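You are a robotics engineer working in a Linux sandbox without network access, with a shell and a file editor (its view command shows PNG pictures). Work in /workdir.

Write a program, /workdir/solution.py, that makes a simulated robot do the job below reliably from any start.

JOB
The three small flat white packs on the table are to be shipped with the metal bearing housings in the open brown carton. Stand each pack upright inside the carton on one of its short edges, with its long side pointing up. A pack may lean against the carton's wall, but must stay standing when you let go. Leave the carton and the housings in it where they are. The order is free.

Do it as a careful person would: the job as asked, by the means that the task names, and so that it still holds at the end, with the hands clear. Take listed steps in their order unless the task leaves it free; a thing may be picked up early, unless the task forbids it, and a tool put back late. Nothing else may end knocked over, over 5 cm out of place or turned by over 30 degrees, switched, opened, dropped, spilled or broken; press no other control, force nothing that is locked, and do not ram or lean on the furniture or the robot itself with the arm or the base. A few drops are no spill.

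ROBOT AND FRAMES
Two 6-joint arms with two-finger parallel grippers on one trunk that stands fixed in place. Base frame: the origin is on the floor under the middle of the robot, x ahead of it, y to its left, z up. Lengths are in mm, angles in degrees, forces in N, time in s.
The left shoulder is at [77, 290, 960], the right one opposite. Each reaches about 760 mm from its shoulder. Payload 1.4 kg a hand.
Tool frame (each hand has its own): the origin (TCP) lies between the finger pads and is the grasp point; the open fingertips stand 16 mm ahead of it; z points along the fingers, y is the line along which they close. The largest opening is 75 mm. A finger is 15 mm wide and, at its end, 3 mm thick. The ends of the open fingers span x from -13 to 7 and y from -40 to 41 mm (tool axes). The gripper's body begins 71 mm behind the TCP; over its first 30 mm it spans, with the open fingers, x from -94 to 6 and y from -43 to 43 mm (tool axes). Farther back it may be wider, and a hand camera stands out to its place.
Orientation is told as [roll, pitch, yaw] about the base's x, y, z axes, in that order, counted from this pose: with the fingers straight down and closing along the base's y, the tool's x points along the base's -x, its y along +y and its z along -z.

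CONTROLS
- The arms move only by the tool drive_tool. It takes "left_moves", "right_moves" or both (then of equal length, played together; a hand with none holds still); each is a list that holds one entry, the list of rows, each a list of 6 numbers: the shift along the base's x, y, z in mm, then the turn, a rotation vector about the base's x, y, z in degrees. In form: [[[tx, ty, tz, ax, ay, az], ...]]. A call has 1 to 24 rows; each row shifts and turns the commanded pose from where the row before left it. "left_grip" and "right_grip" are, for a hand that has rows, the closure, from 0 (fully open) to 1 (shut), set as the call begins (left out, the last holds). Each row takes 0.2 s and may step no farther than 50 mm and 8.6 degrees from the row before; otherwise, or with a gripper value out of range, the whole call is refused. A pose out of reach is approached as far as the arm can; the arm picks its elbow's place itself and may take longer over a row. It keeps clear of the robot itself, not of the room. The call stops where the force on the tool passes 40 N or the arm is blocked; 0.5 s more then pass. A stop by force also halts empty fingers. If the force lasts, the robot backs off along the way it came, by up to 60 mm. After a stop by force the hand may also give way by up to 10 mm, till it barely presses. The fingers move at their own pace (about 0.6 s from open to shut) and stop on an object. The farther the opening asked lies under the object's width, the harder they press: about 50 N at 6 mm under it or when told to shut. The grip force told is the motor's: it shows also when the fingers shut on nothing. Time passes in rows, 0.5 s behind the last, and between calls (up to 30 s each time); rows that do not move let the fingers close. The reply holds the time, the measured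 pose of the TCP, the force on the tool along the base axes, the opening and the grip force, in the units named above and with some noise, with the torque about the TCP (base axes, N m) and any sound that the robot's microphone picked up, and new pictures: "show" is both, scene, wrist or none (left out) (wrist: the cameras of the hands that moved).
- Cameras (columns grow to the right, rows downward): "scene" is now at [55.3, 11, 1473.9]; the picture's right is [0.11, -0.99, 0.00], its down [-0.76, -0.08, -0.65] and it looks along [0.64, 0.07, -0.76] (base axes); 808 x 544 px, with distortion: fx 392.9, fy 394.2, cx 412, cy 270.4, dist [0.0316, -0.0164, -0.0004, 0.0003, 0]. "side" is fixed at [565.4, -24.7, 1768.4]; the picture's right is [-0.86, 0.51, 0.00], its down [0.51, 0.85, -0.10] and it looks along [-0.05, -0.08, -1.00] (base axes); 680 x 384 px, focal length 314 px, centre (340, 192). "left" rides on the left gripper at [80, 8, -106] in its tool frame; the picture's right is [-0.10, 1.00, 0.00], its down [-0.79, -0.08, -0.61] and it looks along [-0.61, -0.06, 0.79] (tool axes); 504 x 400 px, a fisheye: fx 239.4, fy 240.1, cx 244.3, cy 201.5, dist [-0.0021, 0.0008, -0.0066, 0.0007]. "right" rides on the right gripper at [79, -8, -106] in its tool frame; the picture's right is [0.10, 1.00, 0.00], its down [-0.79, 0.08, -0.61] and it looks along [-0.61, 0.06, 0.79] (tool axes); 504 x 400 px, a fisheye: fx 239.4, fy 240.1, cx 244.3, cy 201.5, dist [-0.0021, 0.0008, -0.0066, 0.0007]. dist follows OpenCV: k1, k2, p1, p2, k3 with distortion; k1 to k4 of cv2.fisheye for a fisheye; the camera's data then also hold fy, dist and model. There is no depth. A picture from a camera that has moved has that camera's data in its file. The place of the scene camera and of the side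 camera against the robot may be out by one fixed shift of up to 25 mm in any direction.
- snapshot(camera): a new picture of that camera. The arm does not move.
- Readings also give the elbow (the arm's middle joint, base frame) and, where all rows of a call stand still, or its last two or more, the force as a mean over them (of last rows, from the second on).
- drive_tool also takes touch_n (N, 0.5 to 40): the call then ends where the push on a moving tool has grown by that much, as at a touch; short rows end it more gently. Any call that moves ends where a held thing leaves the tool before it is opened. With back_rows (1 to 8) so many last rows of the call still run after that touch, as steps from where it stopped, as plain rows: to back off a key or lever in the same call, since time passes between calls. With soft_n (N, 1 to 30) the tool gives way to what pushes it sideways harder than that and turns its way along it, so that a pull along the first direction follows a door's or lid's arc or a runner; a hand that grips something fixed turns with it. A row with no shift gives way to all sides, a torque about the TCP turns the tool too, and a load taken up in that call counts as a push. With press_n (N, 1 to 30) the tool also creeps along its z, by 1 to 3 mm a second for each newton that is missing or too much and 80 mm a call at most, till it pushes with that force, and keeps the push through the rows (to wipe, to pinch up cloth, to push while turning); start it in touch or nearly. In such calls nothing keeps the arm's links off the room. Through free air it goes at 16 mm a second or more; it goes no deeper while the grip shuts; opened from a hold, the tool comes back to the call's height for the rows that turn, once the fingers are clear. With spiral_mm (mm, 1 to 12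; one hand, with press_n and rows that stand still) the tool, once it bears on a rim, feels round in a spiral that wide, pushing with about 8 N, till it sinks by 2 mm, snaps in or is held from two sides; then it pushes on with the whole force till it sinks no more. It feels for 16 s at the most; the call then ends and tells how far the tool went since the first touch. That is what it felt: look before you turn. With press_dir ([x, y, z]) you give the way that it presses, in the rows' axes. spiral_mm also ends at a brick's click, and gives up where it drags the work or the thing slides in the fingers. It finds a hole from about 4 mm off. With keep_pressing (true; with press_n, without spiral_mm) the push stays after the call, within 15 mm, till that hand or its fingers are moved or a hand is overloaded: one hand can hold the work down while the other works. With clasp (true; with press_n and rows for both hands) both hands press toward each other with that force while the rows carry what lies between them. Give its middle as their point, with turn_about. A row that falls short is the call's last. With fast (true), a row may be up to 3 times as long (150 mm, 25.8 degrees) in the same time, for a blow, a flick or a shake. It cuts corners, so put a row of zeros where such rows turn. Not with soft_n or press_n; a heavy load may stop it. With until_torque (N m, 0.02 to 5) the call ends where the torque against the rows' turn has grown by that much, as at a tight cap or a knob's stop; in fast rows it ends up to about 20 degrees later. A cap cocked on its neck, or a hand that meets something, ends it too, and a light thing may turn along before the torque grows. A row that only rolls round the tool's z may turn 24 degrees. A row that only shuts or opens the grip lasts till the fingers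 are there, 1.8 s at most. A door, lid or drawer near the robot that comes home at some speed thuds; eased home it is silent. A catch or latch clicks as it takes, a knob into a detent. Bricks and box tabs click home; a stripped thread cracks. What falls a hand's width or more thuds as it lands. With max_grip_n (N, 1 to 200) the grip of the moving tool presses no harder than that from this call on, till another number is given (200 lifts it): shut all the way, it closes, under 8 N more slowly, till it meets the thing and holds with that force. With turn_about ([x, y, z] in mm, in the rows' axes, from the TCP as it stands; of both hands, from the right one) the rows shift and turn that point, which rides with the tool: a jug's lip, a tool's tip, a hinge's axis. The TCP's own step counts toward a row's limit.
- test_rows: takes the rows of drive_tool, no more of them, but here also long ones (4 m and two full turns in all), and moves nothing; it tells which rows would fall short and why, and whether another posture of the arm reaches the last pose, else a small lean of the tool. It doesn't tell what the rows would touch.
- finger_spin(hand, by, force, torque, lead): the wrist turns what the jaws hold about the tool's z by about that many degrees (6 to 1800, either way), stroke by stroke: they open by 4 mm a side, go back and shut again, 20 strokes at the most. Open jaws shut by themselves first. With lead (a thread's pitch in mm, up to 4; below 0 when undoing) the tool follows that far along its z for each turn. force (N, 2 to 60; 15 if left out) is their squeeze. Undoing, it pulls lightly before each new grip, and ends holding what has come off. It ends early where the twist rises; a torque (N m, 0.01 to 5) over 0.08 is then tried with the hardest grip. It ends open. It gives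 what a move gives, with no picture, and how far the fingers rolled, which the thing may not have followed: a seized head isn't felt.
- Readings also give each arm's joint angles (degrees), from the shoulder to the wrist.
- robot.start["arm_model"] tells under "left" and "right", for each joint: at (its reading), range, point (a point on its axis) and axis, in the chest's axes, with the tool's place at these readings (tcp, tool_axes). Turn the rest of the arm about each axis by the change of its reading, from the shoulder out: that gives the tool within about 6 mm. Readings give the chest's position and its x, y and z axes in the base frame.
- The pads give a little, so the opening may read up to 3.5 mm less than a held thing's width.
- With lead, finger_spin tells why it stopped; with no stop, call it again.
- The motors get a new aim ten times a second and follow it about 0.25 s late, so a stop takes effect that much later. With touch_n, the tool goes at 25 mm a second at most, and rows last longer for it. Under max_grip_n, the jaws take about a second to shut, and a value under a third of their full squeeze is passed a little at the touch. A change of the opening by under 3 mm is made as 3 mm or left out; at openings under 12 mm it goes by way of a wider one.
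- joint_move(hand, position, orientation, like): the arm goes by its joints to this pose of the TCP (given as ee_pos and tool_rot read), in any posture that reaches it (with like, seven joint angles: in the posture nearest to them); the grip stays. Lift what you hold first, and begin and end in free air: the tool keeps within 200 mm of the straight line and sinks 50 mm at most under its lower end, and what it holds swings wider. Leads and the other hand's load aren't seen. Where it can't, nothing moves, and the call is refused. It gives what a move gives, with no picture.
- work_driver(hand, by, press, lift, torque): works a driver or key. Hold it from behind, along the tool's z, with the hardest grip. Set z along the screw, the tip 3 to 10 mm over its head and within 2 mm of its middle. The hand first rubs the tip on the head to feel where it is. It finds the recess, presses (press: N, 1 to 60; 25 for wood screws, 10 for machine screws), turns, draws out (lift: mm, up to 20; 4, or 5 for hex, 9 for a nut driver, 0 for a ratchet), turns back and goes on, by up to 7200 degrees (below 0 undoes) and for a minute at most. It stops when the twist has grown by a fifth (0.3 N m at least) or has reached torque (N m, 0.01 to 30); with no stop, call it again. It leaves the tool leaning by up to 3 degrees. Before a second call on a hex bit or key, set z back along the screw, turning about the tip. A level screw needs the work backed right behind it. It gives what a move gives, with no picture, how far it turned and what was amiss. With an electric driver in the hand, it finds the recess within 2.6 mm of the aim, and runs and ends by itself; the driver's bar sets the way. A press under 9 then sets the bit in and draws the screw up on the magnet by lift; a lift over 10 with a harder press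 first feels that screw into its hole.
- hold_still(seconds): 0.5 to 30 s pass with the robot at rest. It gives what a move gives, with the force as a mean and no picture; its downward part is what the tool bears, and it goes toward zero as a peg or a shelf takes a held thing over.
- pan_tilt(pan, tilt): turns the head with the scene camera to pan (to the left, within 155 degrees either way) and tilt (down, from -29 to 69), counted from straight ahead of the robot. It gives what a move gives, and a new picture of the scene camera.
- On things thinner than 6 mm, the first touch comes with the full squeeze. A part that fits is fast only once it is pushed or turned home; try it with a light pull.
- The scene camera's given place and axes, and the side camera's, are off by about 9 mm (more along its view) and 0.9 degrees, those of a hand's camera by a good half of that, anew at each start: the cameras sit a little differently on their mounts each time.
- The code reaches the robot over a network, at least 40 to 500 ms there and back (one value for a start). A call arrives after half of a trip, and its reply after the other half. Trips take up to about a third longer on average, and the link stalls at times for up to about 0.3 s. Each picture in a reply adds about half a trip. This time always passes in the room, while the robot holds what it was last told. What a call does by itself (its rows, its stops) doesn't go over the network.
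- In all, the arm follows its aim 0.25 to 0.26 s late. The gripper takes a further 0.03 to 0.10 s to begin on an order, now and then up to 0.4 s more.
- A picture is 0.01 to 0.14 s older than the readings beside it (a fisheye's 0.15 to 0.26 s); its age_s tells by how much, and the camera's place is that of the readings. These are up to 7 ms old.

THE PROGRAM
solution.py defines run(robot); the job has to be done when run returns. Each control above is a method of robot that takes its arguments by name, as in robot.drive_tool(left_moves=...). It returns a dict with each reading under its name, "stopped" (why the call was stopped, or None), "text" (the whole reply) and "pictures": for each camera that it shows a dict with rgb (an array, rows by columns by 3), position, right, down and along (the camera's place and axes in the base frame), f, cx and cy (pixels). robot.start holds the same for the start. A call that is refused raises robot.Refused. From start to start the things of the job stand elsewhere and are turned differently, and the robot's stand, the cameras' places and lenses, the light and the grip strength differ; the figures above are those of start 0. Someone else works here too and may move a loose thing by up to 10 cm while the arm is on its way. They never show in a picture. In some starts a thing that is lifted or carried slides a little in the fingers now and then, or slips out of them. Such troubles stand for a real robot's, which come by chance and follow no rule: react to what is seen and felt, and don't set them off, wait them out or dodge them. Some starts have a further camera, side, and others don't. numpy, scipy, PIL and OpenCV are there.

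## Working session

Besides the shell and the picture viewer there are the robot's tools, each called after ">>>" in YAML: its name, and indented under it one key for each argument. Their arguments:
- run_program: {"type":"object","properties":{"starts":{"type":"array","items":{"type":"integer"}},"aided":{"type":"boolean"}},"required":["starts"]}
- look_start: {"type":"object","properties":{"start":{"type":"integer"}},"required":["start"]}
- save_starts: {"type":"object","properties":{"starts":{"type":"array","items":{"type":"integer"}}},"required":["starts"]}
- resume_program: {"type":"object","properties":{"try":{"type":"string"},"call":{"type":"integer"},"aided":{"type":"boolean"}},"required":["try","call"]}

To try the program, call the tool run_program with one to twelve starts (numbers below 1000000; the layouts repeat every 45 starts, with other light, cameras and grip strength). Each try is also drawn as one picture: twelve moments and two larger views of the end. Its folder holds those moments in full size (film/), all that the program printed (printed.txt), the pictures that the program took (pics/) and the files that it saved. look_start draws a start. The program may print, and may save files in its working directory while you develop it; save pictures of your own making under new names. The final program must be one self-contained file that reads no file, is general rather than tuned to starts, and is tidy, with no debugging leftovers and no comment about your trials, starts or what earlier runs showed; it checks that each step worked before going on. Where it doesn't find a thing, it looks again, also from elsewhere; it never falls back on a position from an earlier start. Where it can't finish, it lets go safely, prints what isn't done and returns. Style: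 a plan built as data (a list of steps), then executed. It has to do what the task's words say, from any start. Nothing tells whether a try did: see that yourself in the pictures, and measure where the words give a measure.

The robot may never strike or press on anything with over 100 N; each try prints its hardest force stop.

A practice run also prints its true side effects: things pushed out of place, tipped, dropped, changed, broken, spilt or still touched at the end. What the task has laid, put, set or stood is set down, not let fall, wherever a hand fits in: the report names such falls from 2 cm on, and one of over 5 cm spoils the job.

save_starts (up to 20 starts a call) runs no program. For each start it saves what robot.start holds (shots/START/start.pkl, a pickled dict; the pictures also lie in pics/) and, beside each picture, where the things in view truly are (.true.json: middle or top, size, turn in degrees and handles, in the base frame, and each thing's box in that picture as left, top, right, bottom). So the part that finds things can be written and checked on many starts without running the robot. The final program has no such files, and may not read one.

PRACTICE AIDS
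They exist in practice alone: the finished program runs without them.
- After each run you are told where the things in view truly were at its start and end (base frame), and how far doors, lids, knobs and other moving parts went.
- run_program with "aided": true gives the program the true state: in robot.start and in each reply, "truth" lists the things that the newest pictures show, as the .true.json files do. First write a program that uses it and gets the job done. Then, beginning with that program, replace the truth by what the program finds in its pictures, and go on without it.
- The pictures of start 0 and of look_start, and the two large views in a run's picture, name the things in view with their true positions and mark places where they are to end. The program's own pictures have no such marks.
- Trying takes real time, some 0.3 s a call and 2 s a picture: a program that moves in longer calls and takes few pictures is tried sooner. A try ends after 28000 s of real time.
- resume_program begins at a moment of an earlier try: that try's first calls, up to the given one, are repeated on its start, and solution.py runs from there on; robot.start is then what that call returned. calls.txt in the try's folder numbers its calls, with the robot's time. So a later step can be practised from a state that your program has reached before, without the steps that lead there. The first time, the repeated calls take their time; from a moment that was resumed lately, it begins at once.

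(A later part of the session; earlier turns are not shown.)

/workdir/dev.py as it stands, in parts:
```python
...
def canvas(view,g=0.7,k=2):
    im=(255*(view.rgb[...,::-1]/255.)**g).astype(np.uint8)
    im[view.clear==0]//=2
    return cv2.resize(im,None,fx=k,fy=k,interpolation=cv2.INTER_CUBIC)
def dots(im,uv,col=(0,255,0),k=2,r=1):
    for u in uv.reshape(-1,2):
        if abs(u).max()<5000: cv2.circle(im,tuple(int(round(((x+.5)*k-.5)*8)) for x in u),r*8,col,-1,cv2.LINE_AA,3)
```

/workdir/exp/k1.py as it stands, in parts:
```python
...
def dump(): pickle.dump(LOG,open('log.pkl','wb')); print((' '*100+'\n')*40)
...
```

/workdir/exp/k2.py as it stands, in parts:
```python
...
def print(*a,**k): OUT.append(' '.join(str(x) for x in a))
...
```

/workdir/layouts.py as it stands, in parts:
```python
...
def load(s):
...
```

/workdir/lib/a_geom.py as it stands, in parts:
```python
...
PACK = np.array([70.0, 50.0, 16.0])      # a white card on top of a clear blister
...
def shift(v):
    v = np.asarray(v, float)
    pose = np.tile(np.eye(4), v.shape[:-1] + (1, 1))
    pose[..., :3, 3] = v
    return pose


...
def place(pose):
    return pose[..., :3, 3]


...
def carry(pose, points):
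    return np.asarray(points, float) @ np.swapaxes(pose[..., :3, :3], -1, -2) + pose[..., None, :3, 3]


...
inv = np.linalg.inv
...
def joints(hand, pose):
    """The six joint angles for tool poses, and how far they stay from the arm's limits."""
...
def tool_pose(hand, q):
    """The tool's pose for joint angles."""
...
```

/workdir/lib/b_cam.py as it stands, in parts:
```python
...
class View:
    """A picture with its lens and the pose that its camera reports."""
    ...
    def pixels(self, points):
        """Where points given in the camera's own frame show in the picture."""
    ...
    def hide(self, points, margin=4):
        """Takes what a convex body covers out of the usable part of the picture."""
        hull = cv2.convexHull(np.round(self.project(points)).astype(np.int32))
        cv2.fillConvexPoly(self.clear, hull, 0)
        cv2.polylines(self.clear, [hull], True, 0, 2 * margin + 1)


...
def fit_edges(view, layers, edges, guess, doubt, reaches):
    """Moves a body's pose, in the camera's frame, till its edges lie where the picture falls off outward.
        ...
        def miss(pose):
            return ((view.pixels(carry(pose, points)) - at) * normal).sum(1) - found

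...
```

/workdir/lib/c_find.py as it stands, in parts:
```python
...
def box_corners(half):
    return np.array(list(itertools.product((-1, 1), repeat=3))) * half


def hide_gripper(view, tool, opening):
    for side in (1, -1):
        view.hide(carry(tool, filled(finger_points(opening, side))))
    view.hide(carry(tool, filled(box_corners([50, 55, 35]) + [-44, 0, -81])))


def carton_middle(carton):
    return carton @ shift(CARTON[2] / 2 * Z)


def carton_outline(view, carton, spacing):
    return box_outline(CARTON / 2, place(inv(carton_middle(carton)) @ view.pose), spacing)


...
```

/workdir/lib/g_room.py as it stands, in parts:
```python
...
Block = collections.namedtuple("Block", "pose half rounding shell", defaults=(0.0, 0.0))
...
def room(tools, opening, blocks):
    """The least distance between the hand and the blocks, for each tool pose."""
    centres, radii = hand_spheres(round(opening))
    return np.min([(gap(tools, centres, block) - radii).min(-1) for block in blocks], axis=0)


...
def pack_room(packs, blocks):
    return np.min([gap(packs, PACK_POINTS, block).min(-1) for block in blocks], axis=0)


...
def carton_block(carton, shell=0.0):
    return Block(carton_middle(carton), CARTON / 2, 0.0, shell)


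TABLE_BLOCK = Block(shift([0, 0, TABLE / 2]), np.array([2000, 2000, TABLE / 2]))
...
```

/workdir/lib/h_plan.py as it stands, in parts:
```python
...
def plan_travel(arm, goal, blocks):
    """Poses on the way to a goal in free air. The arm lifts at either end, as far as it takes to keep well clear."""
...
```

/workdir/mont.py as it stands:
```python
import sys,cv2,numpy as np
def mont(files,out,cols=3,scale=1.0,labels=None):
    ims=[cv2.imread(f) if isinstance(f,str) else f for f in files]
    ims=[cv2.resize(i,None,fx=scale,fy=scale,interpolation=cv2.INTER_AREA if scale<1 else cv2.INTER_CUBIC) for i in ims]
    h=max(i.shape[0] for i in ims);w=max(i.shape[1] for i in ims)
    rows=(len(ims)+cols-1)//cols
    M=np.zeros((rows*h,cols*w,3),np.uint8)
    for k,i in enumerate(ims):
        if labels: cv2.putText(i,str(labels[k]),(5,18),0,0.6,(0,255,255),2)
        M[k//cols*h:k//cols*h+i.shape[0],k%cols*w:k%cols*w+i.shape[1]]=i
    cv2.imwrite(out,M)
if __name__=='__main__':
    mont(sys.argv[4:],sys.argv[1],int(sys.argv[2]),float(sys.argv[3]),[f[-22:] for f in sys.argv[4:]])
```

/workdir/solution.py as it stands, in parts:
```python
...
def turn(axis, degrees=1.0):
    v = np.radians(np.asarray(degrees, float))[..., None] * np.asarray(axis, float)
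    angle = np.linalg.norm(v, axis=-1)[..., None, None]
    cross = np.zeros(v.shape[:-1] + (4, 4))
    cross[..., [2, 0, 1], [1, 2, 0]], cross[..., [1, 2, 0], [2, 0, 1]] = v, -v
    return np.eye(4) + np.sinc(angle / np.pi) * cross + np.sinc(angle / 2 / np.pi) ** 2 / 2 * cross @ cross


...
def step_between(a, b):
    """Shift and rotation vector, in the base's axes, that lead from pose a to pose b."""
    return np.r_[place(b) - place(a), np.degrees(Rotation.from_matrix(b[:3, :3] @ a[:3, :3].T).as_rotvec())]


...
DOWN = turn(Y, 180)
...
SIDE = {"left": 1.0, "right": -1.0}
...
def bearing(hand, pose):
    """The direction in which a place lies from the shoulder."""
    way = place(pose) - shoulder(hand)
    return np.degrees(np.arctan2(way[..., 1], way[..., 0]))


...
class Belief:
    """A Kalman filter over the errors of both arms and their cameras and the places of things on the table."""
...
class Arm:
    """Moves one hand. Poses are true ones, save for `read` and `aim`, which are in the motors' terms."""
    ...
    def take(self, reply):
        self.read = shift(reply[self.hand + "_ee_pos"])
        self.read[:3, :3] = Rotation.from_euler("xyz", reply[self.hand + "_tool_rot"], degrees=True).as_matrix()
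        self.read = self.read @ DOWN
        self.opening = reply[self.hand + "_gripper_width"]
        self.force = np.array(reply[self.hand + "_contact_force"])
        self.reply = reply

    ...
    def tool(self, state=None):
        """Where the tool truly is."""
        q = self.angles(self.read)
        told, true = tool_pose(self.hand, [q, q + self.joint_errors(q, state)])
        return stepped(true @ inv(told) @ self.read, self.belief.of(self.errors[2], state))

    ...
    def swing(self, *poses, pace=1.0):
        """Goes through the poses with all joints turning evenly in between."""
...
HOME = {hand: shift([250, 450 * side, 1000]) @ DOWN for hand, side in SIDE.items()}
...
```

View /workdir/v/a.png

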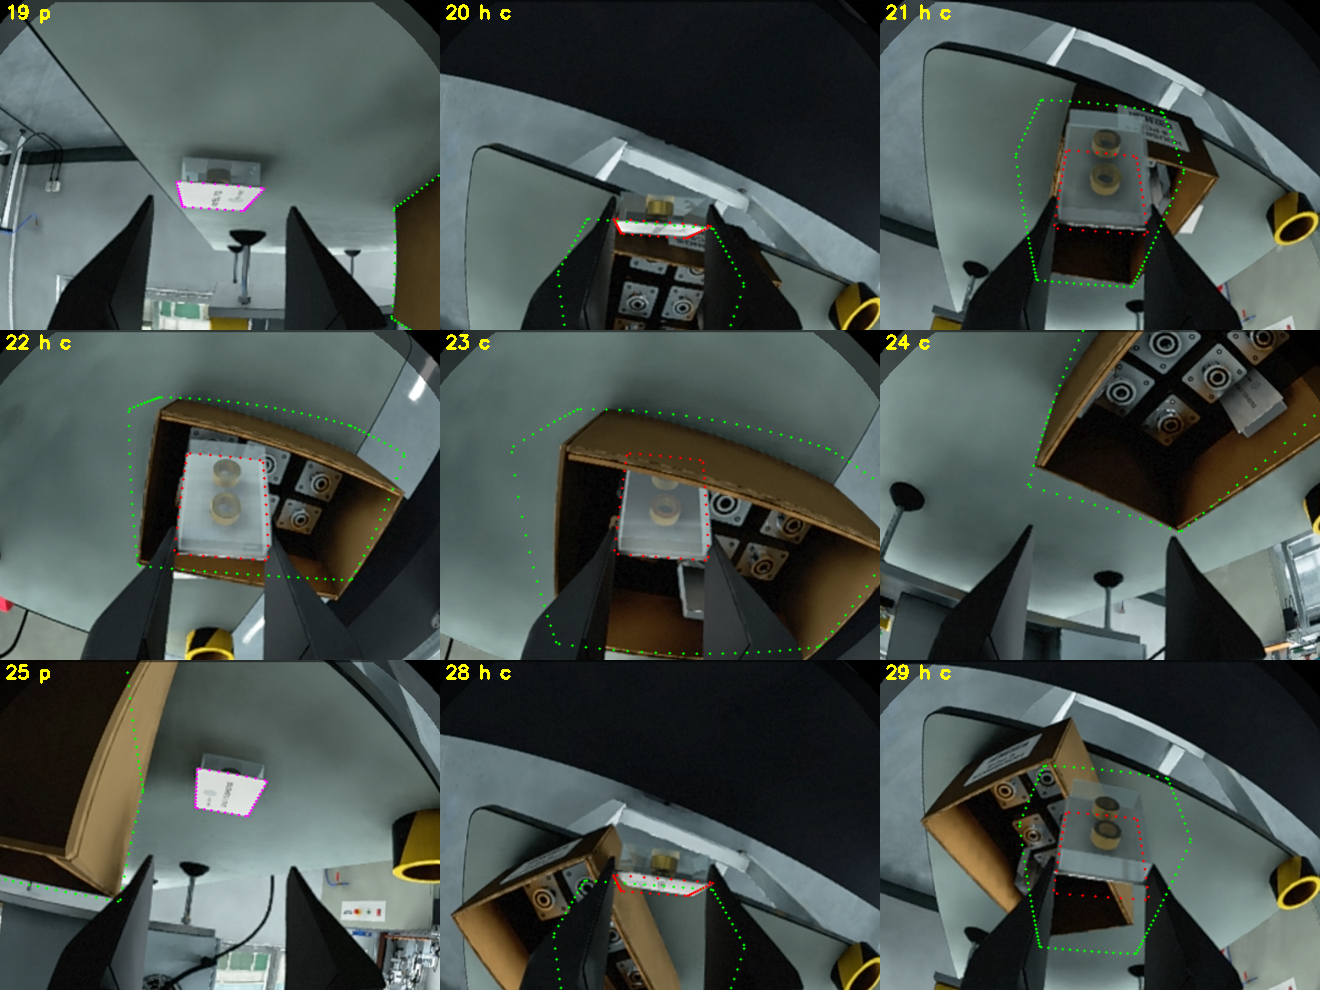

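```bash
cd /workdir && cat > t17.py <<'E'
from dev import *
L=pickle.load(open(sys.argv[1]+'/log.pkl','rb'))
for i,l in enumerate(L):
    tr=l.get('truth') or []
    c=[t for t in tr if t['name']=='open carton']
    print(i,l['tag'],l.get('hand'),[(t['centre'],t['yaw']) for t in c], place(l['tool']).round() if 'tool' in l else '', joints(l['hand'],l['tool'])[0].round() if 'tool' in l else '')
E
python t17.py runs/016_start17 | sed -n 16,34p; cat dev.py; cat runs/016_start17/printed.txt | tail -20
```

```text
15 c left [([358.0, -24.0, 806.0], 17.0)] [337.   2. 879.] [ 49.  38.  76.  62.  88. -25.]
16 c left [([358.0, -24.0, 806.0], 17.0)] [351. -24. 955.] [48. 37. 60. 71. 91.  2.]
17 p right [([358.0, -24.0, 806.0], 17.0)] [ 375. -243.  852.] [ 16.  -4. 149.  -7. 105.  17.]
18 p right [([358.0, -24.0, 806.0], 17.0)] [ 365. -244.  816.] [ 17.   2. 155. -18. 106.  18.]
19 p right [([358.0, -24.0, 806.0], 17.0)] [ 381. -245.  792.] [ 15.  12. 153. -27. 106.  17.]
20 h c right [([344.0, -10.0, 806.0], 8.0)] [193. -81. 902.] [ 48.  19. 105.  69.  82.  31.]
21 h c right [([345.0, -10.0, 806.0], 8.0)] [223. -73. 954.] [ 54.   0. 109.  61.  99.  38.]
22 h c right [([345.0, -10.0, 806.0], 8.0)] [402. -36. 948.] [ 43.  43.  53.  84.  90. -63.]
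23 c right [([345.0, -10.0, 806.0], 8.0)] [404. -41. 861.] [ 42.  43.  72.  64.  89. -64.]
24 c right [([345.0, -10.0, 806.0], 8.0)] [426. -46. 937.] [35. 27. 82. 48. 91.  2.]
25 p right [([345.0, -9.0, 806.0], 8.0)] [317. 102. 849.] [ 65.  32. 102.  13. 121.  32.]
26 p right [([345.0, -9.0, 806.0], 8.0)] [317. 104. 845.] [ 66.  32. 102.  12. 122.  33.]
27 p right [([345.0, -9.0, 806.0], 8.0)] [317. 104. 844.] [ 66.  33. 102.  12. 122.  33.]
28 h c right [([341.0, -95.0, 806.0], 42.0)] [194. -79. 898.] [ 48.  20. 105.  69.  81.  31.]
29 h c right [([341.0, -95.0, 806.0], 42.0)] [223. -79. 946.] [ 53.  -0. 111.  59.  98.  37.]
30 h c right [([341.0, -95.0, 806.0], 42.0)] [333. -58. 938.] [ 48.  26.  82.  72.  91. -58.]
31 c right [([341.0, -95.0, 806.0], 42.0)] [340. -83. 866.] [ 44.  27.  98.  56.  90. -61.]
32 c None [([340.0, -95.0, 806.0], 42.0)]  
import glob,pickle,sys
for f in sorted(glob.glob('/workdir/lib/[a-j]_*.py')): exec(open(f).read())
from mont import mont
np.set_printoptions(precision=1,suppress=True,linewidth=200)
def read_pose(r,h):
    P=shift(r[h+'_ee_pos']); P[:3,:3]=Rotation.from_euler('xyz',r[h+'_tool_rot'],degrees=True).as_matrix(); return P@DOWN
def canvas(view,g=0.7,k=2):
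    im=(255*(view.rgb[...,::-1]/255.)**g).astype(np.uint8)
    im[view.clear==0]//=2
    return cv2.resize(im,None,fx=k,fy=k,interpolation=cv2.INTER_CUBIC)
def dots(im,uv,col=(0,255,0),k=2,r=1):
    for u in uv.reshape(-1,2):
        if abs(u).max()<5000: cv2.circle(im,tuple(int(round(((x+.5)*k-.5)*8)) for x in u),r*8,col,-1,cv2.LINE_AA,3)
trouble: the right hand did not get where it should
trouble: the right hand did not get where it should
```

```bash
cd /workdir && python - <<'E'
from dev import *
s=pickle.load(open('shots/17/start.pkl','rb'))
for h in ('left','right'):
    m=s['arm_model'][h]
    print(h,{k:(v if k!='joints' else '') for k,v in m.items()} if isinstance(m,dict) else m)
    if 'joints' in m:
        for j in m['joints']: print(j)
L=pickle.load(open('runs/016_start17/log.pkl','rb'))
import types
for a,b in ((19,20),(27,28)):
    A,B=L[a],L[b]
    start=shift([0,0,12])@A['tool']
    arm=types.SimpleNamespace(hand='right',angles=lambda p:joints('right',p)[0],tool=lambda:start,opening=50,held=B['held'])
    blocks=[carton_block(A['carton']),TABLE_BLOCK]
    w=plan_travel(arm,B['tool'],blocks)
    print([place(p) for p in w])
    qs=[joints('right',p)[0] for p in [start]+w]
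    way=tool_pose('right',np.concatenate([np.linspace(p,q,8) for p,q in zip(qs,qs[1:])]))
    print(room(way,50,blocks)); print(pack_room(way@B['held'],blocks))
E
```

```text
left {'at': [28.84, 11.92, 0.0, 94.46, 73.59, 89.6, 28.81], 'range': [[-148.0, 173.0], [-88.0, 118.0], [0.0, 0.0], [2.0, 175.0], [-88.0, 88.0], [2.0, 178.0], [-118.0, 118.0]], 'point': [[60.0, 300.0, -40.9], [77.5, 290.3, 0.0], [77.5, 290.3, 0.0], [125.3, 264.0, 258.3], [346.0, 142.5, 246.8], [380.6, 123.4, 172.8], [345.9, 142.2, 137.5]], 'axis': [[0.0, 0.0, -1.0], [0.4824, 0.8759, 0.0], [0.0, 0.0, 0.0], [0.4824, 0.8759, 0.0], [0.4824, 0.8759, 0.0], [0.8759, -0.4824, 0.0005], [0.0029, 0.0064, 1.0]], 'slides': [False, False, False, False, False, False, False], 'tcp': [301.6, 141.4, 6.6], 'tool_axes': [[-1.0, 0.0005, 0.0029], [0.0005, 1.0, -0.0064], [-0.0029, -0.0064, -1.0]]}
right {'at': [-31.5, 4.9, 0.0, 91.85, 82.97, 90.68, -31.4], 'range': [[-148.0, 173.0], [-88.0, 118.0], [0.0, 0.0], [2.0, 175.0], [-88.0, 88.0], [2.0, 178.0], [-118.0, 118.0]], 'point': [[60.0, -300.0, -40.9], [77.1, -310.4, 0.0], [77.1, -310.4, 0.0], [96.3, -322.2, 263.0], [309.7, -453.0, 293.8], [343.7, -473.9, 220.0], [310.0, -453.7, 184.5]], 'axis': [[0.0, 0.0, 1.0], [0.5225, 0.8526, 0.0], [0.0, 0.0, 0.0], [0.5225, 0.8526, 0.0], [0.5225, 0.8526, 0.0], [-0.8526, 0.5225, -0.0049], [-0.002, -0.0127, -0.9999]], 'slides': [False, False, False, False, False, False, False], 'tcp': [265.7, -455.3, 53.6], 'tool_axes': [[-1.0, 0.0019, 0.002], [0.0019, 0.9999, -0.0127], [-0.002, -0.0127, -0.9999]]}
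[array([ 333.4, -258.5,  832.2]), array([ 149.6, -130. ,  944.7]), array([193.1, -81.5, 902.4])]
[ 37.1  42.8  48.   52.5  56.6  60.1  63.   65.4  65.4  47.   21.8   7.    1.3  33.3  69.3 103.8 103.8  95.9  87.8  79.5  70.5  61.2  51.7  41.7]
[34.6 40.3 45.4 49.9 53.9 57.3 60.2 62.5 62.5 55.6 45.4 15.6 -8.3 -2.4 36.6 81.2 81.2 72.5 63.9 55.6 47.7 40.5 33.5 26.7]
[array([293.9,  52.3, 928.8]), array([ 151.2, -127.2,  941.7]), array([194.3, -79.4, 897.6])]
[30.5 30.8 30.9 30.7 32.2 37.  43.8 51.6 51.6 40.  30.1 26.2 34.  54.6 78.7 99.  99.  91.1 82.8 74.4 65.4 55.8 46.2 36.2]
[45.7 40.4 34.9 30.7 30.5 34.1 40.1 47.4 47.4 31.6 13.9  0.9 -5.   8.1 41.7 82.6 82.6 74.  65.4 57.2 49.5 42.4 35.5 28.8]
```

```bash
cd /workdir && grep 'TEXT' runs/016_start17/log.txt | sed -E "s/(left|right) joints allow a turn about the tool's z of: \[[-0-9., ]*\]//" | awk 'NF>2' | cut -c1-330
```

```text
    TEXT 124 right hand out of reach, approached as far as the arm can: row 1 (row 1: the arm would meet the robot's body; short by 11.0 mm and 0.0 degrees) | 
    TEXT 125 right hand out of reach, approached as far as the arm can: row 1 (row 1: the arm would meet the robot's body; short by 15.0 mm and 1.0 degrees) | 
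    TEXT 126 right hand out of reach, approached as far as the arm can: row 1 (row 1: the arm would meet the robot's body; short by 15.0 mm and 1.0 degrees) | 
    TEXT 127 right hand out of reach, approached as far as the arm can: row 1 (row 1: the arm would meet the robot's body; short by 15.0 mm and 1.0 degrees) | 
    TEXT 129 right hand out of reach, approached as far as the arm can: row 1 (row 1: the arm would meet the robot's body; short by 18.0 mm and 0.0 degrees) | 
    TEXT 130 right hand out of reach, approached as far as the arm can: row 1 (row 1: the arm would meet the robot's body; short by 17.0 mm and 0.0 degrees) | 
    TEXT 131 right hand out of reach, approached as far as the arm can: row 1 (row 1: the arm would meet the robot's body; short by 16.0 mm and 0.0 degrees) | 
    TEXT 132 right hand out of reach, approached as far as the arm can: row 1 (row 1: the arm would meet the robot's body; short by 17.0 mm and 0.0 degrees) | 
    TEXT 134 right hand out of reach, approached as far as the arm can: row 1 (row 1: the arm would meet the robot's body; short by 12.0 mm and 0.0 degrees) | 
    TEXT 173 right hand out of reach, approached as far as the arm can: row 1 (row 1: the arm can't take that pose from this posture; short by 0.0 mm and 3.0 degrees) | 
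```

```bash
cd /workdir && cat > exp/probe.py <<'E'

import pickle
def run(robot):
    b=Belief(); arms={h:Arm(robot,h,b) for h in SIDE}
    for h,a in arms.items(): a.swing(HOME[h])
    out=[]
    a=arms['right']
    for tilt,roll in ((0,0),(44,0),(20,0),(0,90)):
      for y in (-450,-300,-150,0,100):
        for z in (790,840,890,940):
            p=shift([380,y,z]); p=p@turn(Z,bearing('right',p)*0.6)@turn(Y,-tilt)@turn(Z,roll)@DOWN
            up=shift([0,0,950-z])@p
            rows=[step_between(a.aim,up).tolist(),step_between(up,p).tolist()]+[[-15,0,0,0,0,0]]*22
            try: r=robot.test_rows(right_moves=[rows])
            except robot.Refused as e: r={'text':'REFUSED '+str(e)}
            out.append((p,tilt,roll,r['text']))
    pickle.dump(out,open('probe.pkl','wb'))
    print(out[5][3]); print(out[30][3])
E
cat lib/[a-j]_*.py exp/probe.py > solution.py
```

```text
(no output)
```

>>> run_program:
  starts: [17]
  aided: true

```text
start 17: the program ran to its end; ended at 22 s after 82 calls; force stops 0; side effects: none; picture: runs/017_start17/film.png
truly, at the start (base frame, mm): blister pack middle [437.0, -239.0, 758.0], turned 174.0 degrees; housing carton top [358.0, -24.0, 753.0], turned 17.0 degrees; blister pack middle [479.0, 175.0, 758.0], turned -16.0 degrees; blister pack middle [375.0, 136.0, 758.0], turned 23.0 degrees; bearing in the bearing housing middle [347.0, 1.0, 776.0], slid to 0.0 (shut 0.0, open 7.0); bearing in the bearing housing middle [289.0, -16.0, 776.0], slid to 0.0 (shut 0.0, open 7.0); open carton middle [358.0, -24.0, 806.0], turned 17.0 degrees; bearing in the bearing housing middle [410.0, 24.0, 776.0], slid to 0.0 (shut 0.0, open 7.0); bearing housing middle [347.0, 1.0, 763.0], turned 17.0 degrees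; bearing housing middle [289.0, -16.0, 763.0], turned 17.0 degrees; bearing housing middle [410.0, 24.0, 763.0], turned 16.0 degrees; roll of hazard tape middle [273.0, 325.0, 774.0], turned -90.0 degrees; bearing in the bearing housing middle [369.0, -49.0, 776.0], slid to 0.0 (shut 0.0, open 7.0); bearing in the bearing housing middle [299.0, -68.0, 776.0], slid to 0.0 (shut 0.0, open 7.0); bearing housing middle [369.0, -49.0, 763.0], turned 17.0 degrees; bearing in the bearing housing middle [427.0, -33.0, 776.0], slid to 0.0 (shut 0.0, open 7.0)
truly, at the end (base frame, mm): blister pack middle [437.0, -239.0, 758.0], turned 174.0 degrees; housing carton top [358.0, -24.0, 753.0], turned 17.0 degrees; blister pack middle [479.0, 175.0, 758.0], turned -16.0 degrees; blister pack middle [375.0, 136.0, 758.0], turned 23.0 degrees; roll of hazard tape middle [273.0, 325.0, 774.0], turned -90.0 degrees; bearing in the bearing housing middle [299.0, -68.0, 776.0], slid to 0.0 (shut 0.0, open 7.0); bearing housing middle [299.0, -68.0, 763.0], turned 15.0 degrees
truly, parts that move: bearing in the bearing housing slides from 0 (shut) to 7 (open) mm: 0 at the start, 0 to 0 on the way, 0 at the end
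right hand would fall short: row 13, 14, 15, 16, 17, 18, 19, 20, 21, 22, 23, 24 (row 13: the arm would meet the robot's body; short by 13.0 mm and 0.0 degrees; no clear posture reaches the last pose from here)
every row is in reach
```

```bash
cd /workdir && python - <<'E'
from dev import *
import re
out=pickle.load(open('runs/017_start17/probe.pkl','rb'))
for p,tilt,roll,t in out:
    m=re.search(r'\(row (\d+): (.*?); short by ([\d.]+) mm',t)
    if not m: print(tilt,roll,place(p)[1:],'ok' ,t[:30] if 'REF' in t else ''); continue
    n=int(m[1]); why=m[2]
    q=shift([-15*(n-2)+float(m[3]),0,0])@p
    if 'body' in why:
        cam=place(q@shift([84,0,-115])); body=carry(q,[[-94,0,-64],[6,0,-64],[-44,0,-166]])
        print(tilt,roll,place(q),'n',n,'cam',cam,'wrist',body[2],joints('right',q)[0].round())
    else: print(tilt,roll,place(q),why[:30])
E
```

```text
0 0 [ 161. -450.  790.] n 17 cam [  79.9 -428.2  905. ] wrist [ 203.5 -461.4  956. ] [-48.   7. 146.  27.  90. -33.]
0 0 [ 162. -450.  840.] n 17 cam [  80.9 -428.2  955. ] wrist [ 204.5 -461.4 1006. ] [-48.  -2. 141.  42.  90. -33.]
0 0 [-450.  890.] ok 
0 0 [-450.  940.] ok 
0 0 [ 207. -300.  790.] n 14 cam [ 123. -300.  905.] wrist [ 251. -300.  956.] [  0.   2. 152.  26.  90.  -0.]
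0 0 [ 228. -300.  840.] n 13 cam [ 144. -300.  955.] wrist [ 272. -300. 1006.] [  0.  -3. 142.  42.  90.  -0.]
0 0 [ 218. -300.  890.] n 14 cam [ 134. -300. 1005.] wrist [ 262. -300. 1056.] [  0. -12. 136.  56.  90.  -0.]
0 0 [ 173. -300.  940.] n 17 cam [  89. -300. 1055.] wrist [ 217. -300. 1106.] [  0. -26. 133.  72.  90.  -0.]
0 0 [ 187. -150.  790.] n 16 cam [ 105.9 -171.8  905. ] wrist [ 229.5 -138.6  956. ] [ 44.  10. 142.  28.  90.  29.]
0 0 [ 182. -150.  840.] n 16 cam [ 100.9 -171.8  955. ] wrist [ 224.5 -138.6 1006. ] [ 44.   1. 138.  42.  90.  29.]
0 0 [  63. -150.  890.] n 24 cam [ -18.1 -171.8 1005. ] wrist [ 105.5 -138.6 1056. ] [ 74. -21. 142.  58.  90.  59.]
0 0 [-150.  940.] ok 
0 0 [418.   0. 790.] joint 4 at its end (1 is at th
0 0 [418.   0. 840.] joint 4 at its end (1 is at th
0 0 [418.   0. 890.] joint 4 at its end (1 is at th
0 0 [418.   0. 940.] joint 4 at its end (1 is at th
0 0 [508. 100. 790.] joint 4 at its end (1 is at th
0 0 [508. 100. 840.] joint 4 at its end (1 is at th
0 0 [508. 100. 890.] joint 4 at its end (1 is at th
0 0 [508. 100. 940.] joint 4 at its end (1 is at th
44 0 [ 321. -450.  790.] n 7 cam [ 185.5 -413.5  814.4] wrist [ 240.2 -428.2  940. ] [-35.   9. 159. -30.  76. -15.]
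44 0 [ 319. -450.  840.] n 7 cam [ 183.5 -413.5  864.4] wrist [ 238.2 -428.2  990. ] [-36.  -6. 155. -10.  76. -15.]
44 0 [-450.  890.] ok 
44 0 [-450.  940.] ok 
44 0 [ 324. -300.  790.] n 6 cam [ 183.7 -300.   814.4] wrist [ 240.3 -300.   940. ] [  0.   1. 168. -34.  90.  -0.]
44 0 [ 323. -300.  840.] n 7 cam [ 182.7 -300.   864.4] wrist [ 239.3 -300.   990. ] [  0. -18. 163. -10.  90.  -0.]
44 0 [ 279. -300.  890.] n 9 cam [ 138.7 -300.   914.4] wrist [ 195.3 -300.  1040. ] [  0. -44. 161.  19.  90.  -0.]
44 0 [ 291. -300.  940.] n 9 cam [ 150.7 -300.   964.4] wrist [ 207.3 -300.  1090. ] [  0. -42. 149.  29.  90.  -0.]
44 0 [ 318. -150.  790.] n 7 cam [ 182.5 -186.5  814.4] wrist [ 237.2 -171.8  940. ] [ 36.   8. 159. -30. 104.  15.]
44 0 [ 317. -150.  840.] n 7 cam [ 181.5 -186.5  864.4] wrist [ 236.2 -171.8  990. ] [ 36.  -7. 155. -10. 104.  15.]
44 0 [-150.  890.] ok 
44 0 [-150.  940.] ok 
44 0 [308.   0. 790.] n 8 cam [181.8 -61.3 814.4] wrist [232.7 -36.5 940. ] [ 57.  23. 136. -18. 111.  23.]
44 0 [306.   0. 840.] n 8 cam [179.8 -61.3 864.4] wrist [230.7 -36.5 990. ] [ 57.  13. 133.  -6. 111.  24.]
44 0 [ 95.   0. 890.] n 22 cam [-31.2 -61.3 914.4] wrist [  19.7  -36.5 1040. ] [ 99.   0. 130.  34. 132.  67.]
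44 0 [ 95.   0. 940.] n 22 cam [-31.2 -61.3 964.4] wrist [  19.7  -36.5 1090. ] [ 99.  -4. 122.  46. 132.  67.]
44 0 [301. 100. 790.] n 8 cam [180.5  28.1 814.4] wrist [229.1  57.2 940. ] [ 65.  35. 114.  -8. 113.  26.]
44 0 [301. 100. 840.] n 8 cam [180.5  28.1 864.4] wrist [229.1  57.2 990. ] [ 65.  28. 111.   2. 113.  26.]
44 0 [114. 100. 890.] n 20 cam [ -6.5  28.1 914.4] wrist [  42.1   57.2 1040. ] [ 93.  17. 111.  27. 128.  54.]
44 0 [114. 100. 940.] n 20 cam [ -6.5  28.1 964.4] wrist [  42.1   57.2 1090. ] [ 93.  14. 104.  38. 128.  54.]
20 0 [ 277. -450.  790.] n 10 cam [ 162.8 -419.3  869.3] wrist [ 262.1 -446.   961. ] [-36.   9. 144.   9.  83. -20.]
20 0 [ 168. -450.  840.] n 17 cam [  53.8 -419.3  919.3] wrist [ 153.1 -446.  1011. ] [-57. -18. 153.  31.  77. -41.]
20 0 [-450.  890.] ok 
20 0 [-450.  940.] ok 
20 0 [ 239. -300.  790.] n 12 cam [ 120.7 -300.   869.3] wrist [ 223.6 -300.   961. ] [  0. -11. 163.   8.  90.  -0.]
20 0 [ 254. -300.  840.] n 11 cam [ 135.7 -300.   919.3] wrist [ 238.6 -300.  1011. ] [  0. -18. 153.  25.  90.  -0.]
20 0 [ 265. -300.  890.] n 10 cam [ 146.7 -300.   969.3] wrist [ 249.6 -300.  1061. ] [  0. -21. 143.  39.  90.  -0.]
20 0 [ 234. -300.  940.] n 12 cam [ 115.7 -300.  1019.3] wrist [ 218.6 -300.  1111. ] [  0. -32. 136.  55.  90.  -0.]
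20 0 [ 259. -150.  790.] n 11 cam [ 144.8 -180.7  869.3] wrist [ 244.1 -154.   961. ] [ 38.   6. 147.   8.  98.  22.]
20 0 [ 189. -150.  840.] n 15 cam [  74.8 -180.7  919.3] wrist [ 174.1 -154.  1011. ] [ 52. -15. 151.  28. 102.  35.]
20 0 [-150.  890.] ok 
20 0 [-150.  940.] ok 
20 0 [266.   0. 790.] n 10 cam [159.6 -51.6 869.3] wrist [252.1  -6.7 961. ] [ 57.  26. 118.  18. 100.  29.]
20 0 [197.   0. 840.] n 15 cam [ 90.6 -51.6 919.3] wrist [ 183.1   -6.7 1011. ] [ 67.  14. 122.  29. 103.  40.]
20 0 [  0. 890.] ok 
20 0 [  0. 940.] ok 
20 0 [219. 100. 790.] n 13 cam [117.4  39.4 869.3] wrist [205.7  92.1 961. ] [ 70.  39.  97.  28. 102.  37.]
20 0 [199. 100. 840.] n 15 cam [ 97.4  39.4 919.3] wrist [ 185.7   92.1 1011. ] [ 72.  32.  95.  37. 103.  40.]
20 0 [ 87. 100. 890.] n 22 cam [-14.6  39.4 969.3] wrist [  73.7   92.1 1061. ] [ 88.  26.  93.  50. 107.  56.]
20 0 [ 88. 100. 940.] n 22 cam [ -13.6   39.4 1019.3] wrist [  74.7   92.1 1111. ] [ 88.  24.  84.  61. 107.  55.]
0 90 [ 224. -450.  790.] n 13 cam [ 202.2 -531.1  905. ] wrist [ 235.4 -407.5  956. ] [ -32.    5.  149.   26.   90. -106.]
0 90 [ 209. -450.  840.] n 14 cam [ 187.2 -531.1  955. ] wrist [ 220.4 -407.5 1006. ] [ -34.   -8.  146.   42.   90. -109.]
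0 90 [ 163. -450.  890.] joint 6 at its end (1 is at th
0 90 [ 163. -450.  940.] joint 6 at its end (1 is at th
0 90 [ 228. -300.  790.] n 13 cam [ 228. -384.  905.] wrist [ 228. -256.  956.] [ 15.  -2. 156.  26.  90. -75.]
0 90 [ 212. -300.  840.] n 14 cam [ 212. -384.  955.] wrist [ 212. -256. 1006.] [ 16. -17. 152.  45.  90. -74.]
0 90 [ 192. -300.  890.] n 15 cam [ 192. -384. 1005.] wrist [ 192. -256. 1056.] [ 18. -28. 146.  62.  90. -72.]
0 90 [ 179. -300.  940.] n 16 cam [ 179. -384. 1055.] wrist [ 179. -256. 1106.] [ 20. -33. 137.  76.  90. -70.]
0 90 [ 249. -150.  790.] n 11 cam [ 270.8 -231.1  905. ] wrist [ 237.6 -107.5  956. ] [ 47.  15. 135.  29.  90. -58.]
0 90 [ 219. -150.  840.] n 13 cam [ 240.8 -231.1  955. ] wrist [ 207.6 -107.5 1006. ] [ 53.   3. 135.  42.  90. -53.]
0 90 [-150.  890.] ok 
0 90 [-150.  940.] ok 
0 90 [260.   0. 790.] n 11 cam [296.7 -75.6 905. ] wrist [240.8  39.6 956. ] [ 62.  36. 102.  42.  90. -54.]
0 90 [222.   0. 840.] n 13 cam [258.7 -75.6 955. ] wrist [ 202.8   39.6 1006. ] [ 67.  28. 103.  50.  90. -49.]
0 90 [ 57.   0. 890.] n 24 cam [  93.7  -75.6 1005. ] wrist [  37.8   39.6 1056. ] [ 94.  18. 105.  58.  90. -22.]
0 90 [ 57.   0. 940.] n 24 cam [  93.7  -75.6 1055. ] wrist [  37.8   39.6 1106. ] [ 94.  15.  96.  68.  90. -22.]
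0 90 [489. 100. 790.] joint 4 at its end (1 is at th
0 90 [489. 100. 840.] joint 4 at its end (1 is at th
0 90 [489. 100. 890.] joint 4 at its end (1 is at th
0 90 [489. 100. 940.] joint 4 at its end (1 is at th
```

```bash
cd /workdir && cat > t18.py <<'E'
from dev import *
import re
out=pickle.load(open('runs/017_start17/probe.pkl','rb'))
B=[]
for p,tilt,roll,t in out:
    m=re.search(r'\(row (\d+): (.*?); short by ([\d.]+) mm',t)
    if m and 'body' in m[2]: B.append((shift([-15*(int(m[1])-2)+float(m[3]),0,0])@p,tilt,roll))
P=np.array([b[0] for b in B])
plate=Block(shift([0,0,800]),np.array([170,560,75]))
sh=Block(shift([60,-300,960]),np.array([0,0,80]),75)
mast=Block(shift([0,0,1100]),np.array([0,0,400]),60)
R=np.array([room(P,75,[b]) for b in (plate,sh,mast)]).T
for b,r in zip(B,R): print(b[1:],place(b[0]),r.round(), int(r.min()))
E
python t18.py
```

```text
(0, 0) [ 161. -450.  790.] [-32.  33. 354.] -32
(0, 0) [ 162. -450.  840.] [-27.  33. 354.] -27
(0, 0) [ 207. -300.  790.] [ 14. -28. 243.] -27
(0, 0) [ 228. -300.  840.] [ 51.  -7. 251.] -6
(0, 0) [ 218. -300.  890.] [ 41. -17. 247.] -16
(0, 0) [ 173. -300.  940.] [ 49.  -1. 230.] -1
(0, 0) [ 187. -150.  790.] [ -6.  40. 120.] -6
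(0, 0) [ 182. -150.  840.] [ -9.  39. 117.] -8
(0, 0) [  63. -150.  890.] [-1. 14. 40.] -1
(44, 0) [ 321. -450.  790.] [ -2.  97. 373.] -2
(44, 0) [ 319. -450.  840.] [ -4.  75. 372.] -4
(44, 0) [ 324. -300.  790.] [ -2.  66. 271.] -2
(44, 0) [ 323. -300.  840.] [ -3.  34. 270.] -3
(44, 0) [ 279. -300.  890.] [ 23. -12. 249.] -12
(44, 0) [ 291. -300.  940.] [ 73.  -0. 254.] 0
(44, 0) [ 318. -150.  790.] [ -5.  95. 180.] -5
(44, 0) [ 317. -150.  840.] [ -6.  74. 179.] -6
(44, 0) [308.   0. 790.] [ -7. 184. 112.] -6
(44, 0) [306.   0. 840.] [ -9. 173. 110.] -8
(44, 0) [ 95.   0. 890.] [ -1. 148. -54.] -53
(44, 0) [ 95.   0. 940.] [ 49. 148. -54.] -53
(44, 0) [301. 100. 790.] [ -9. 263. 105.] -8
(44, 0) [301. 100. 840.] [ -9. 255. 105.] -8
(44, 0) [114. 100. 890.] [ -1. 238. -53.] -52
(44, 0) [114. 100. 940.] [ 49. 238. -53.] -52
(20, 0) [ 277. -450.  790.] [-22.  64. 369.] -21
(20, 0) [ 168. -450.  840.] [-25.  23. 341.] -25
(20, 0) [ 239. -300.  790.] [-22.  -7. 242.] -21
(20, 0) [ 254. -300.  840.] [ 28. -15. 248.] -15
(20, 0) [ 265. -300.  890.] [ 78.  -4. 253.] -4
(20, 0) [ 234. -300.  940.] [ 79. -35. 240.] -34
(20, 0) [ 259. -150.  790.] [-22.  52. 150.] -21
(20, 0) [ 189. -150.  840.] [-11.  24. 114.] -10
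(20, 0) [266.   0. 790.] [-22. 173.  88.] -21
(20, 0) [197.   0. 840.] [-11. 154.  23.] -11
(20, 0) [219. 100. 790.] [-22. 249.  47.] -21
(20, 0) [199. 100. 840.] [-11. 246.  28.] -11
(20, 0) [ 87. 100. 890.] [ -2. 251. -40.] -39
(20, 0) [ 88. 100. 940.] [ 48. 251. -40.] -40
(0, 90) [ 224. -450.  790.] [ -8.  66. 332.] -8
(0, 90) [ 209. -450.  840.] [-13.  46. 325.] -13
(0, 90) [ 228. -300.  790.] [ -4.  40. 205.] -4
(0, 90) [ 212. -300.  840.] [-12.  15. 195.] -12
(0, 90) [ 192. -300.  890.] [ -1.  -5. 184.] -5
(0, 90) [ 179. -300.  940.] [ 49. -18. 178.] -18
(0, 90) [ 249. -150.  790.] [ -6. 110. 121.] -5
(0, 90) [ 219. -150.  840.] [-14.  87.  95.] -13
(0, 90) [260.   0. 790.] [ -7. 229. 113.] -6
(0, 90) [222.   0. 840.] [-16. 203.  77.] -16
(0, 90) [ 57.   0. 890.] [ -1. 133. -53.] -53
(0, 90) [ 57.   0. 940.] [ 49. 133. -53.] -53
```

```bash
cd /workdir && cat > exp/probe.py <<'E'

def run(robot):
    np.set_printoptions(precision=1,suppress=True)
    b=Belief(); a=Arm(robot,'right',b)
    a.swing(HOME['right']); print('home',step_between(HOME['right'],a.tool()))
    P=shift([420,-420,1000])@DOWN
    a.swing(P); print('P',step_between(P,a.tool()))
    r=robot.drive_tool(right_moves=[[[30,0,10,0,0,0]]*8+[[0,0,-15,0,0,0]]*2+[[0]*6]]); a.take(r); print([l for l in r['text'].split('\n') if 'reach' in l], place(a.read), r['time_s'])
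    before=a.read
    r=robot.joint_move(hand='right',position=r['right_ee_pos'],orientation=r['right_tool_rot'],like=r['right_joint angles']); a.take(r); print(r['text'][:200], step_between(before,a.read), r['time_s'])
    a.aim=before
    a.swing(HOME['right']); print('home',step_between(HOME['right'],a.tool()))
    Q=shift([340,-300,830])@turn(Y,-44)@DOWN
    Q=shift([340,-450,900])@turn(Y,-44)@DOWN
    a.swing(Q)
    r=robot.drive_tool(right_moves=[[[0,0,-15,0,0,0]]*3+[[-15,0,0,0,0,0]]*4+[[0]*6]]); a.take(r); print([l for l in r['text'].split('\n') if 'reach' in l], place(a.read), r['time_s'])
    before=a.read
    try:
        r=robot.joint_move(hand='right',position=r['right_ee_pos'],orientation=r['right_tool_rot'],like=r['right_joint angles']); a.take(r); print(r['text'][:200], step_between(before,a.read), r['time_s'])
    except robot.Refused as e: print('refused',e)
    a.aim=before
    a.swing(Q,HOME['right']); print('home',step_between(HOME['right'],a.tool()))
    print([k for k in r.keys()])
E
cat lib/[a-j]_*.py exp/probe.py > solution.py; cat t15.py; cat layouts.py | head -20 | cut -c1-200
```

```text
from dev import *
from layouts import LAY
import time
def job(k):
    l=LAY[k]; st=pickle.load(open(f'shots/{k}/start.pkl','rb')); j=Job(types.SimpleNamespace(start=st))
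    j.belief.start('carton',l['carton'],[1,1,1]); j.lying={i:on_table(*p,8) for i,p in enumerate(l['packs'])}; j.rolls=[(t_,50) for t_ in l['tape']]
    v=View(st['pictures']['scene']); j.hide_carton(v)
    j.table=Table(v,np.vstack([carry(j.carton,box_corners(CARTON/2))]+[place(p) for p in j.lying.values()])); return j
if __name__=='__main__':
  for k in map(int,sys.argv[1:]):
    j=job(k); t=time.time(); P=plan_packs(j); s=f'{k} {time.time()-t:.0f}s '
    for st in P:
        n=st.action.__name__; a=st.arguments
        if n=='drag':
            d=plan_drag(a[0],j.lying[a[1]],j.blocks(a[1]),j.table); s+=f' D{d.hand[0]}{np.linalg.norm(d.move):.0f}'; j.lying[a[1]]=shift(d.move)@j.lying[a[1]]
        if n=='grip':
            g=plan_grip(a[0],j.lying[a[1]],j.blocks(a[1])); s+=f' G{a[0][0]}{g and g.tilt}'; b=90-(g.tilt if g else 44); del j.lying[a[1]]
        if n=='hand_over':
            h=plan_handover(a[0],min(90-b,48),a[1],j.blocks(),j.table); s+=f' H{h and place(h.pack)[:2]}'; j.lying[a[2]]=h.pack if h else on_table(450,0,0,8)
        if n=='pivot':
            pv=plan_pivot(a[0],j.carton,held_at(b),a[1]-2,j.beside_carton()); s+=f' P{pv and round(pv.cost)}'
        if n=='lower': s+=f' L{a[1].cost:.0f} |'
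    print(s,flush=True)
import pickle,json,glob,os,numpy as np
def load(s):
    th={}
    for k in (s,s+45,s+90):
      for f in glob.glob(f'/workdir/shots/{k}/pics/*.true.json'):
        for t in json.load(open(f))['things']:
            th[(t['name'],tuple(t.get('centre',t.get('top'))))]=t
    T=list(th.values())
    c=[t for t in T if t['name']=='housing carton'][0]
    return dict(carton=(c['top'][0],c['top'][1],c['yaw']),packs=[(t['centre'][0],t['centre'][1],t['yaw']) for t in T if t['name']=='blister pack'],tape=[t['centre'][:2] for t in T if t['name'].startsw
LAY=[load(s) for s in range(45)]
```

>>> run_program:
  starts: [17]
  aided: true

```text
start 17: the program ran to its end; ended at 14 s after 9 calls; force stops 0; side effects: none; picture: runs/018_start17/film.png
truly, at the start (base frame, mm): blister pack middle [437.0, -239.0, 758.0], turned 174.0 degrees; housing carton top [358.0, -24.0, 753.0], turned 17.0 degrees; blister pack middle [479.0, 175.0, 758.0], turned -16.0 degrees; blister pack middle [375.0, 136.0, 758.0], turned 23.0 degrees; bearing in the bearing housing middle [347.0, 1.0, 776.0], slid to 0.0 (shut 0.0, open 7.0); bearing in the bearing housing middle [289.0, -16.0, 776.0], slid to 0.0 (shut 0.0, open 7.0); open carton middle [358.0, -24.0, 806.0], turned 17.0 degrees; bearing in the bearing housing middle [410.0, 24.0, 776.0], slid to 0.0 (shut 0.0, open 7.0); bearing housing middle [347.0, 1.0, 763.0], turned 17.0 degrees; bearing housing middle [289.0, -16.0, 763.0], turned 17.0 degrees; bearing housing middle [410.0, 24.0, 763.0], turned 16.0 degrees; roll of hazard tape middle [273.0, 325.0, 774.0], turned -90.0 degrees; bearing in the bearing housing middle [369.0, -49.0, 776.0], slid to 0.0 (shut 0.0, open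 7.0); bearing in the bearing housing middle [299.0, -68.0, 776.0], slid to 0.0 (shut 0.0, open 7.0); bearing housing middle [369.0, -49.0, 763.0], turned 17.0 degrees; bearing in the bearing housing middle [427.0, -33.0, 776.0], slid to 0.0 (shut 0.0, open 7.0)
truly, at the end (base frame, mm): blister pack middle [437.0, -239.0, 758.0], turned 174.0 degrees; housing carton top [358.0, -24.0, 753.0], turned 17.0 degrees; blister pack middle [479.0, 175.0, 758.0], turned -16.0 degrees; blister pack middle [375.0, 136.0, 758.0], turned 23.0 degrees; bearing in the bearing housing middle [347.0, 1.0, 776.0], slid to 0.0 (shut 0.0, open 7.0); bearing in the bearing housing middle [289.0, -16.0, 776.0], slid to 0.0 (shut 0.0, open 7.0); open carton middle [358.0, -24.0, 806.0], turned 17.0 degrees; bearing in the bearing housing middle [410.0, 24.0, 776.0], slid to 0.0 (shut 0.0, open 7.0); bearing housing middle [347.0, 1.0, 763.0], turned 17.0 degrees; bearing housing middle [289.0, -16.0, 763.0], turned 17.0 degrees; bearing housing middle [410.0, 24.0, 763.0], turned 16.0 degrees; roll of hazard tape middle [273.0, 325.0, 774.0], turned -90.0 degrees; bearing in the bearing housing middle [369.0, -49.0, 776.0], slid to 0.0 (shut 0.0, open 7.0); bearing in the bearing housing middle [299.0, -68.0, 776.0], slid to 0.0 (shut 0.0, open 7.0); bearing housing middle [369.0, -49.0, 763.0], turned 17.0 degrees; bearing in the bearing housing middle [427.0, -33.0, 776.0], slid to 0.0 (shut 0.0, open 7.0)
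truly, parts that move: bearing in the bearing housing slides from 0 (shut) to 7 (open) mm: 0 at the start, 0 to 0 on the way, 0 at the end
home [ 1.4 -0.7 -1.3 -0.1 -0.2 -0.2]
P [-46.9 -19.2   8.8  -0.2  -0.7   0.1]
['right hand out of reach, approached as far as the arm can: row 1 (row 1: joint 4 at its end (1 is at the shoulder); short by 29.0 mm and 0.0 degrees)'] [ 377.2 -440.  1008.3] 3.4
time_s: 4.3
left_ee_pos: [301.4, 141.4, 966.5]
left_tool_rot: [-0.4, 0.2, 0.0]
left_contact_force: [-0.1, -0.1, -0.2]
left_moment: [-0.01, 0.01, -0.02]
left_gripper_width: 75.0
left_finger_force: 0.1
 [ 0.3 -0.6  0.1 -0.1 -0.2 -0. ] 4.3
home [-0.3 -0.7  0.3 -0.2  0.2  0. ]
[] [ 281.8 -450.2  856.6] 10.4
time_s: 11.3
left_ee_pos: [301.4, 141.4, 966.5]
left_tool_rot: [-0.4, 0.2, 0.0]
left_contact_force: [-0.1, -0.1, -0.3]
left_moment: [-0.01, 0.01, 0.0]
left_gripper_width: 75.0
left_finger_force: 0.0
l [0.2 0.1 0.  0.  0.  0. ] 11.3
home [-1.1  0.4 -1.2  0.2  0.2 -0.3]
['stopped', 'text', 'time_s', 'left_ee_pos', 'left_tool_rot', 'left_contact_force', 'left_moment', 'left_gripper_width', 'left_finger_force', 'left_joint angles', 'left_elbow', 'right_ee_pos', 'right_tool_rot', 'right_contact_force', 'right_moment', 'right_gripper_width', 'right_finger_force', 'right_joint angles', 'right_elbow', 'chest position', 'chest axes', 'head pan, tilt', 'truth', 'pictures']
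```

```bash
cd /workdir && cat > t19.py <<'E'
from dev import *
L=pickle.load(open(sys.argv[1]+'/log.pkl','rb')); ims=[]
for i in map(int,sys.argv[2:]):
    l=L[i]; v=View(l['pic']); v.pose=l['cam']
    if 'tool' in l: hide_gripper(v,l['tool'],l['opening'])
    if l.get('held') is not None: v.hide(carry(l['tool']@l['held'],box_corners(PACK/2)))
    e=carton_outline(v,l['carton'],5.0); g=inv(v.pose)@carton_middle(l['carton'])
    f=fit_edges(v,v.carton_layers,e,g,np.diag(np.square([2]*3+[.5]*3)),(6,4,3))
    m=f.miss(f.pose); im=canvas(v,0.6); px=v.pixels(carry(f.pose,e[0]))
    dots(im,px[m!=0],(0,255,0),r=2); dots(im,px[m==0],(0,0,255),r=2); print(i,f.share)
    ims.append(im[:600,100:900])
mont(ims,'v/a.png',2,0.8,sys.argv[2:])
E
python t19.py runs/016_start17 12 13 14 15
```

```text
12 0.7624113475177305
13 0.74
14 0.7289156626506024
15 0.7265625
```

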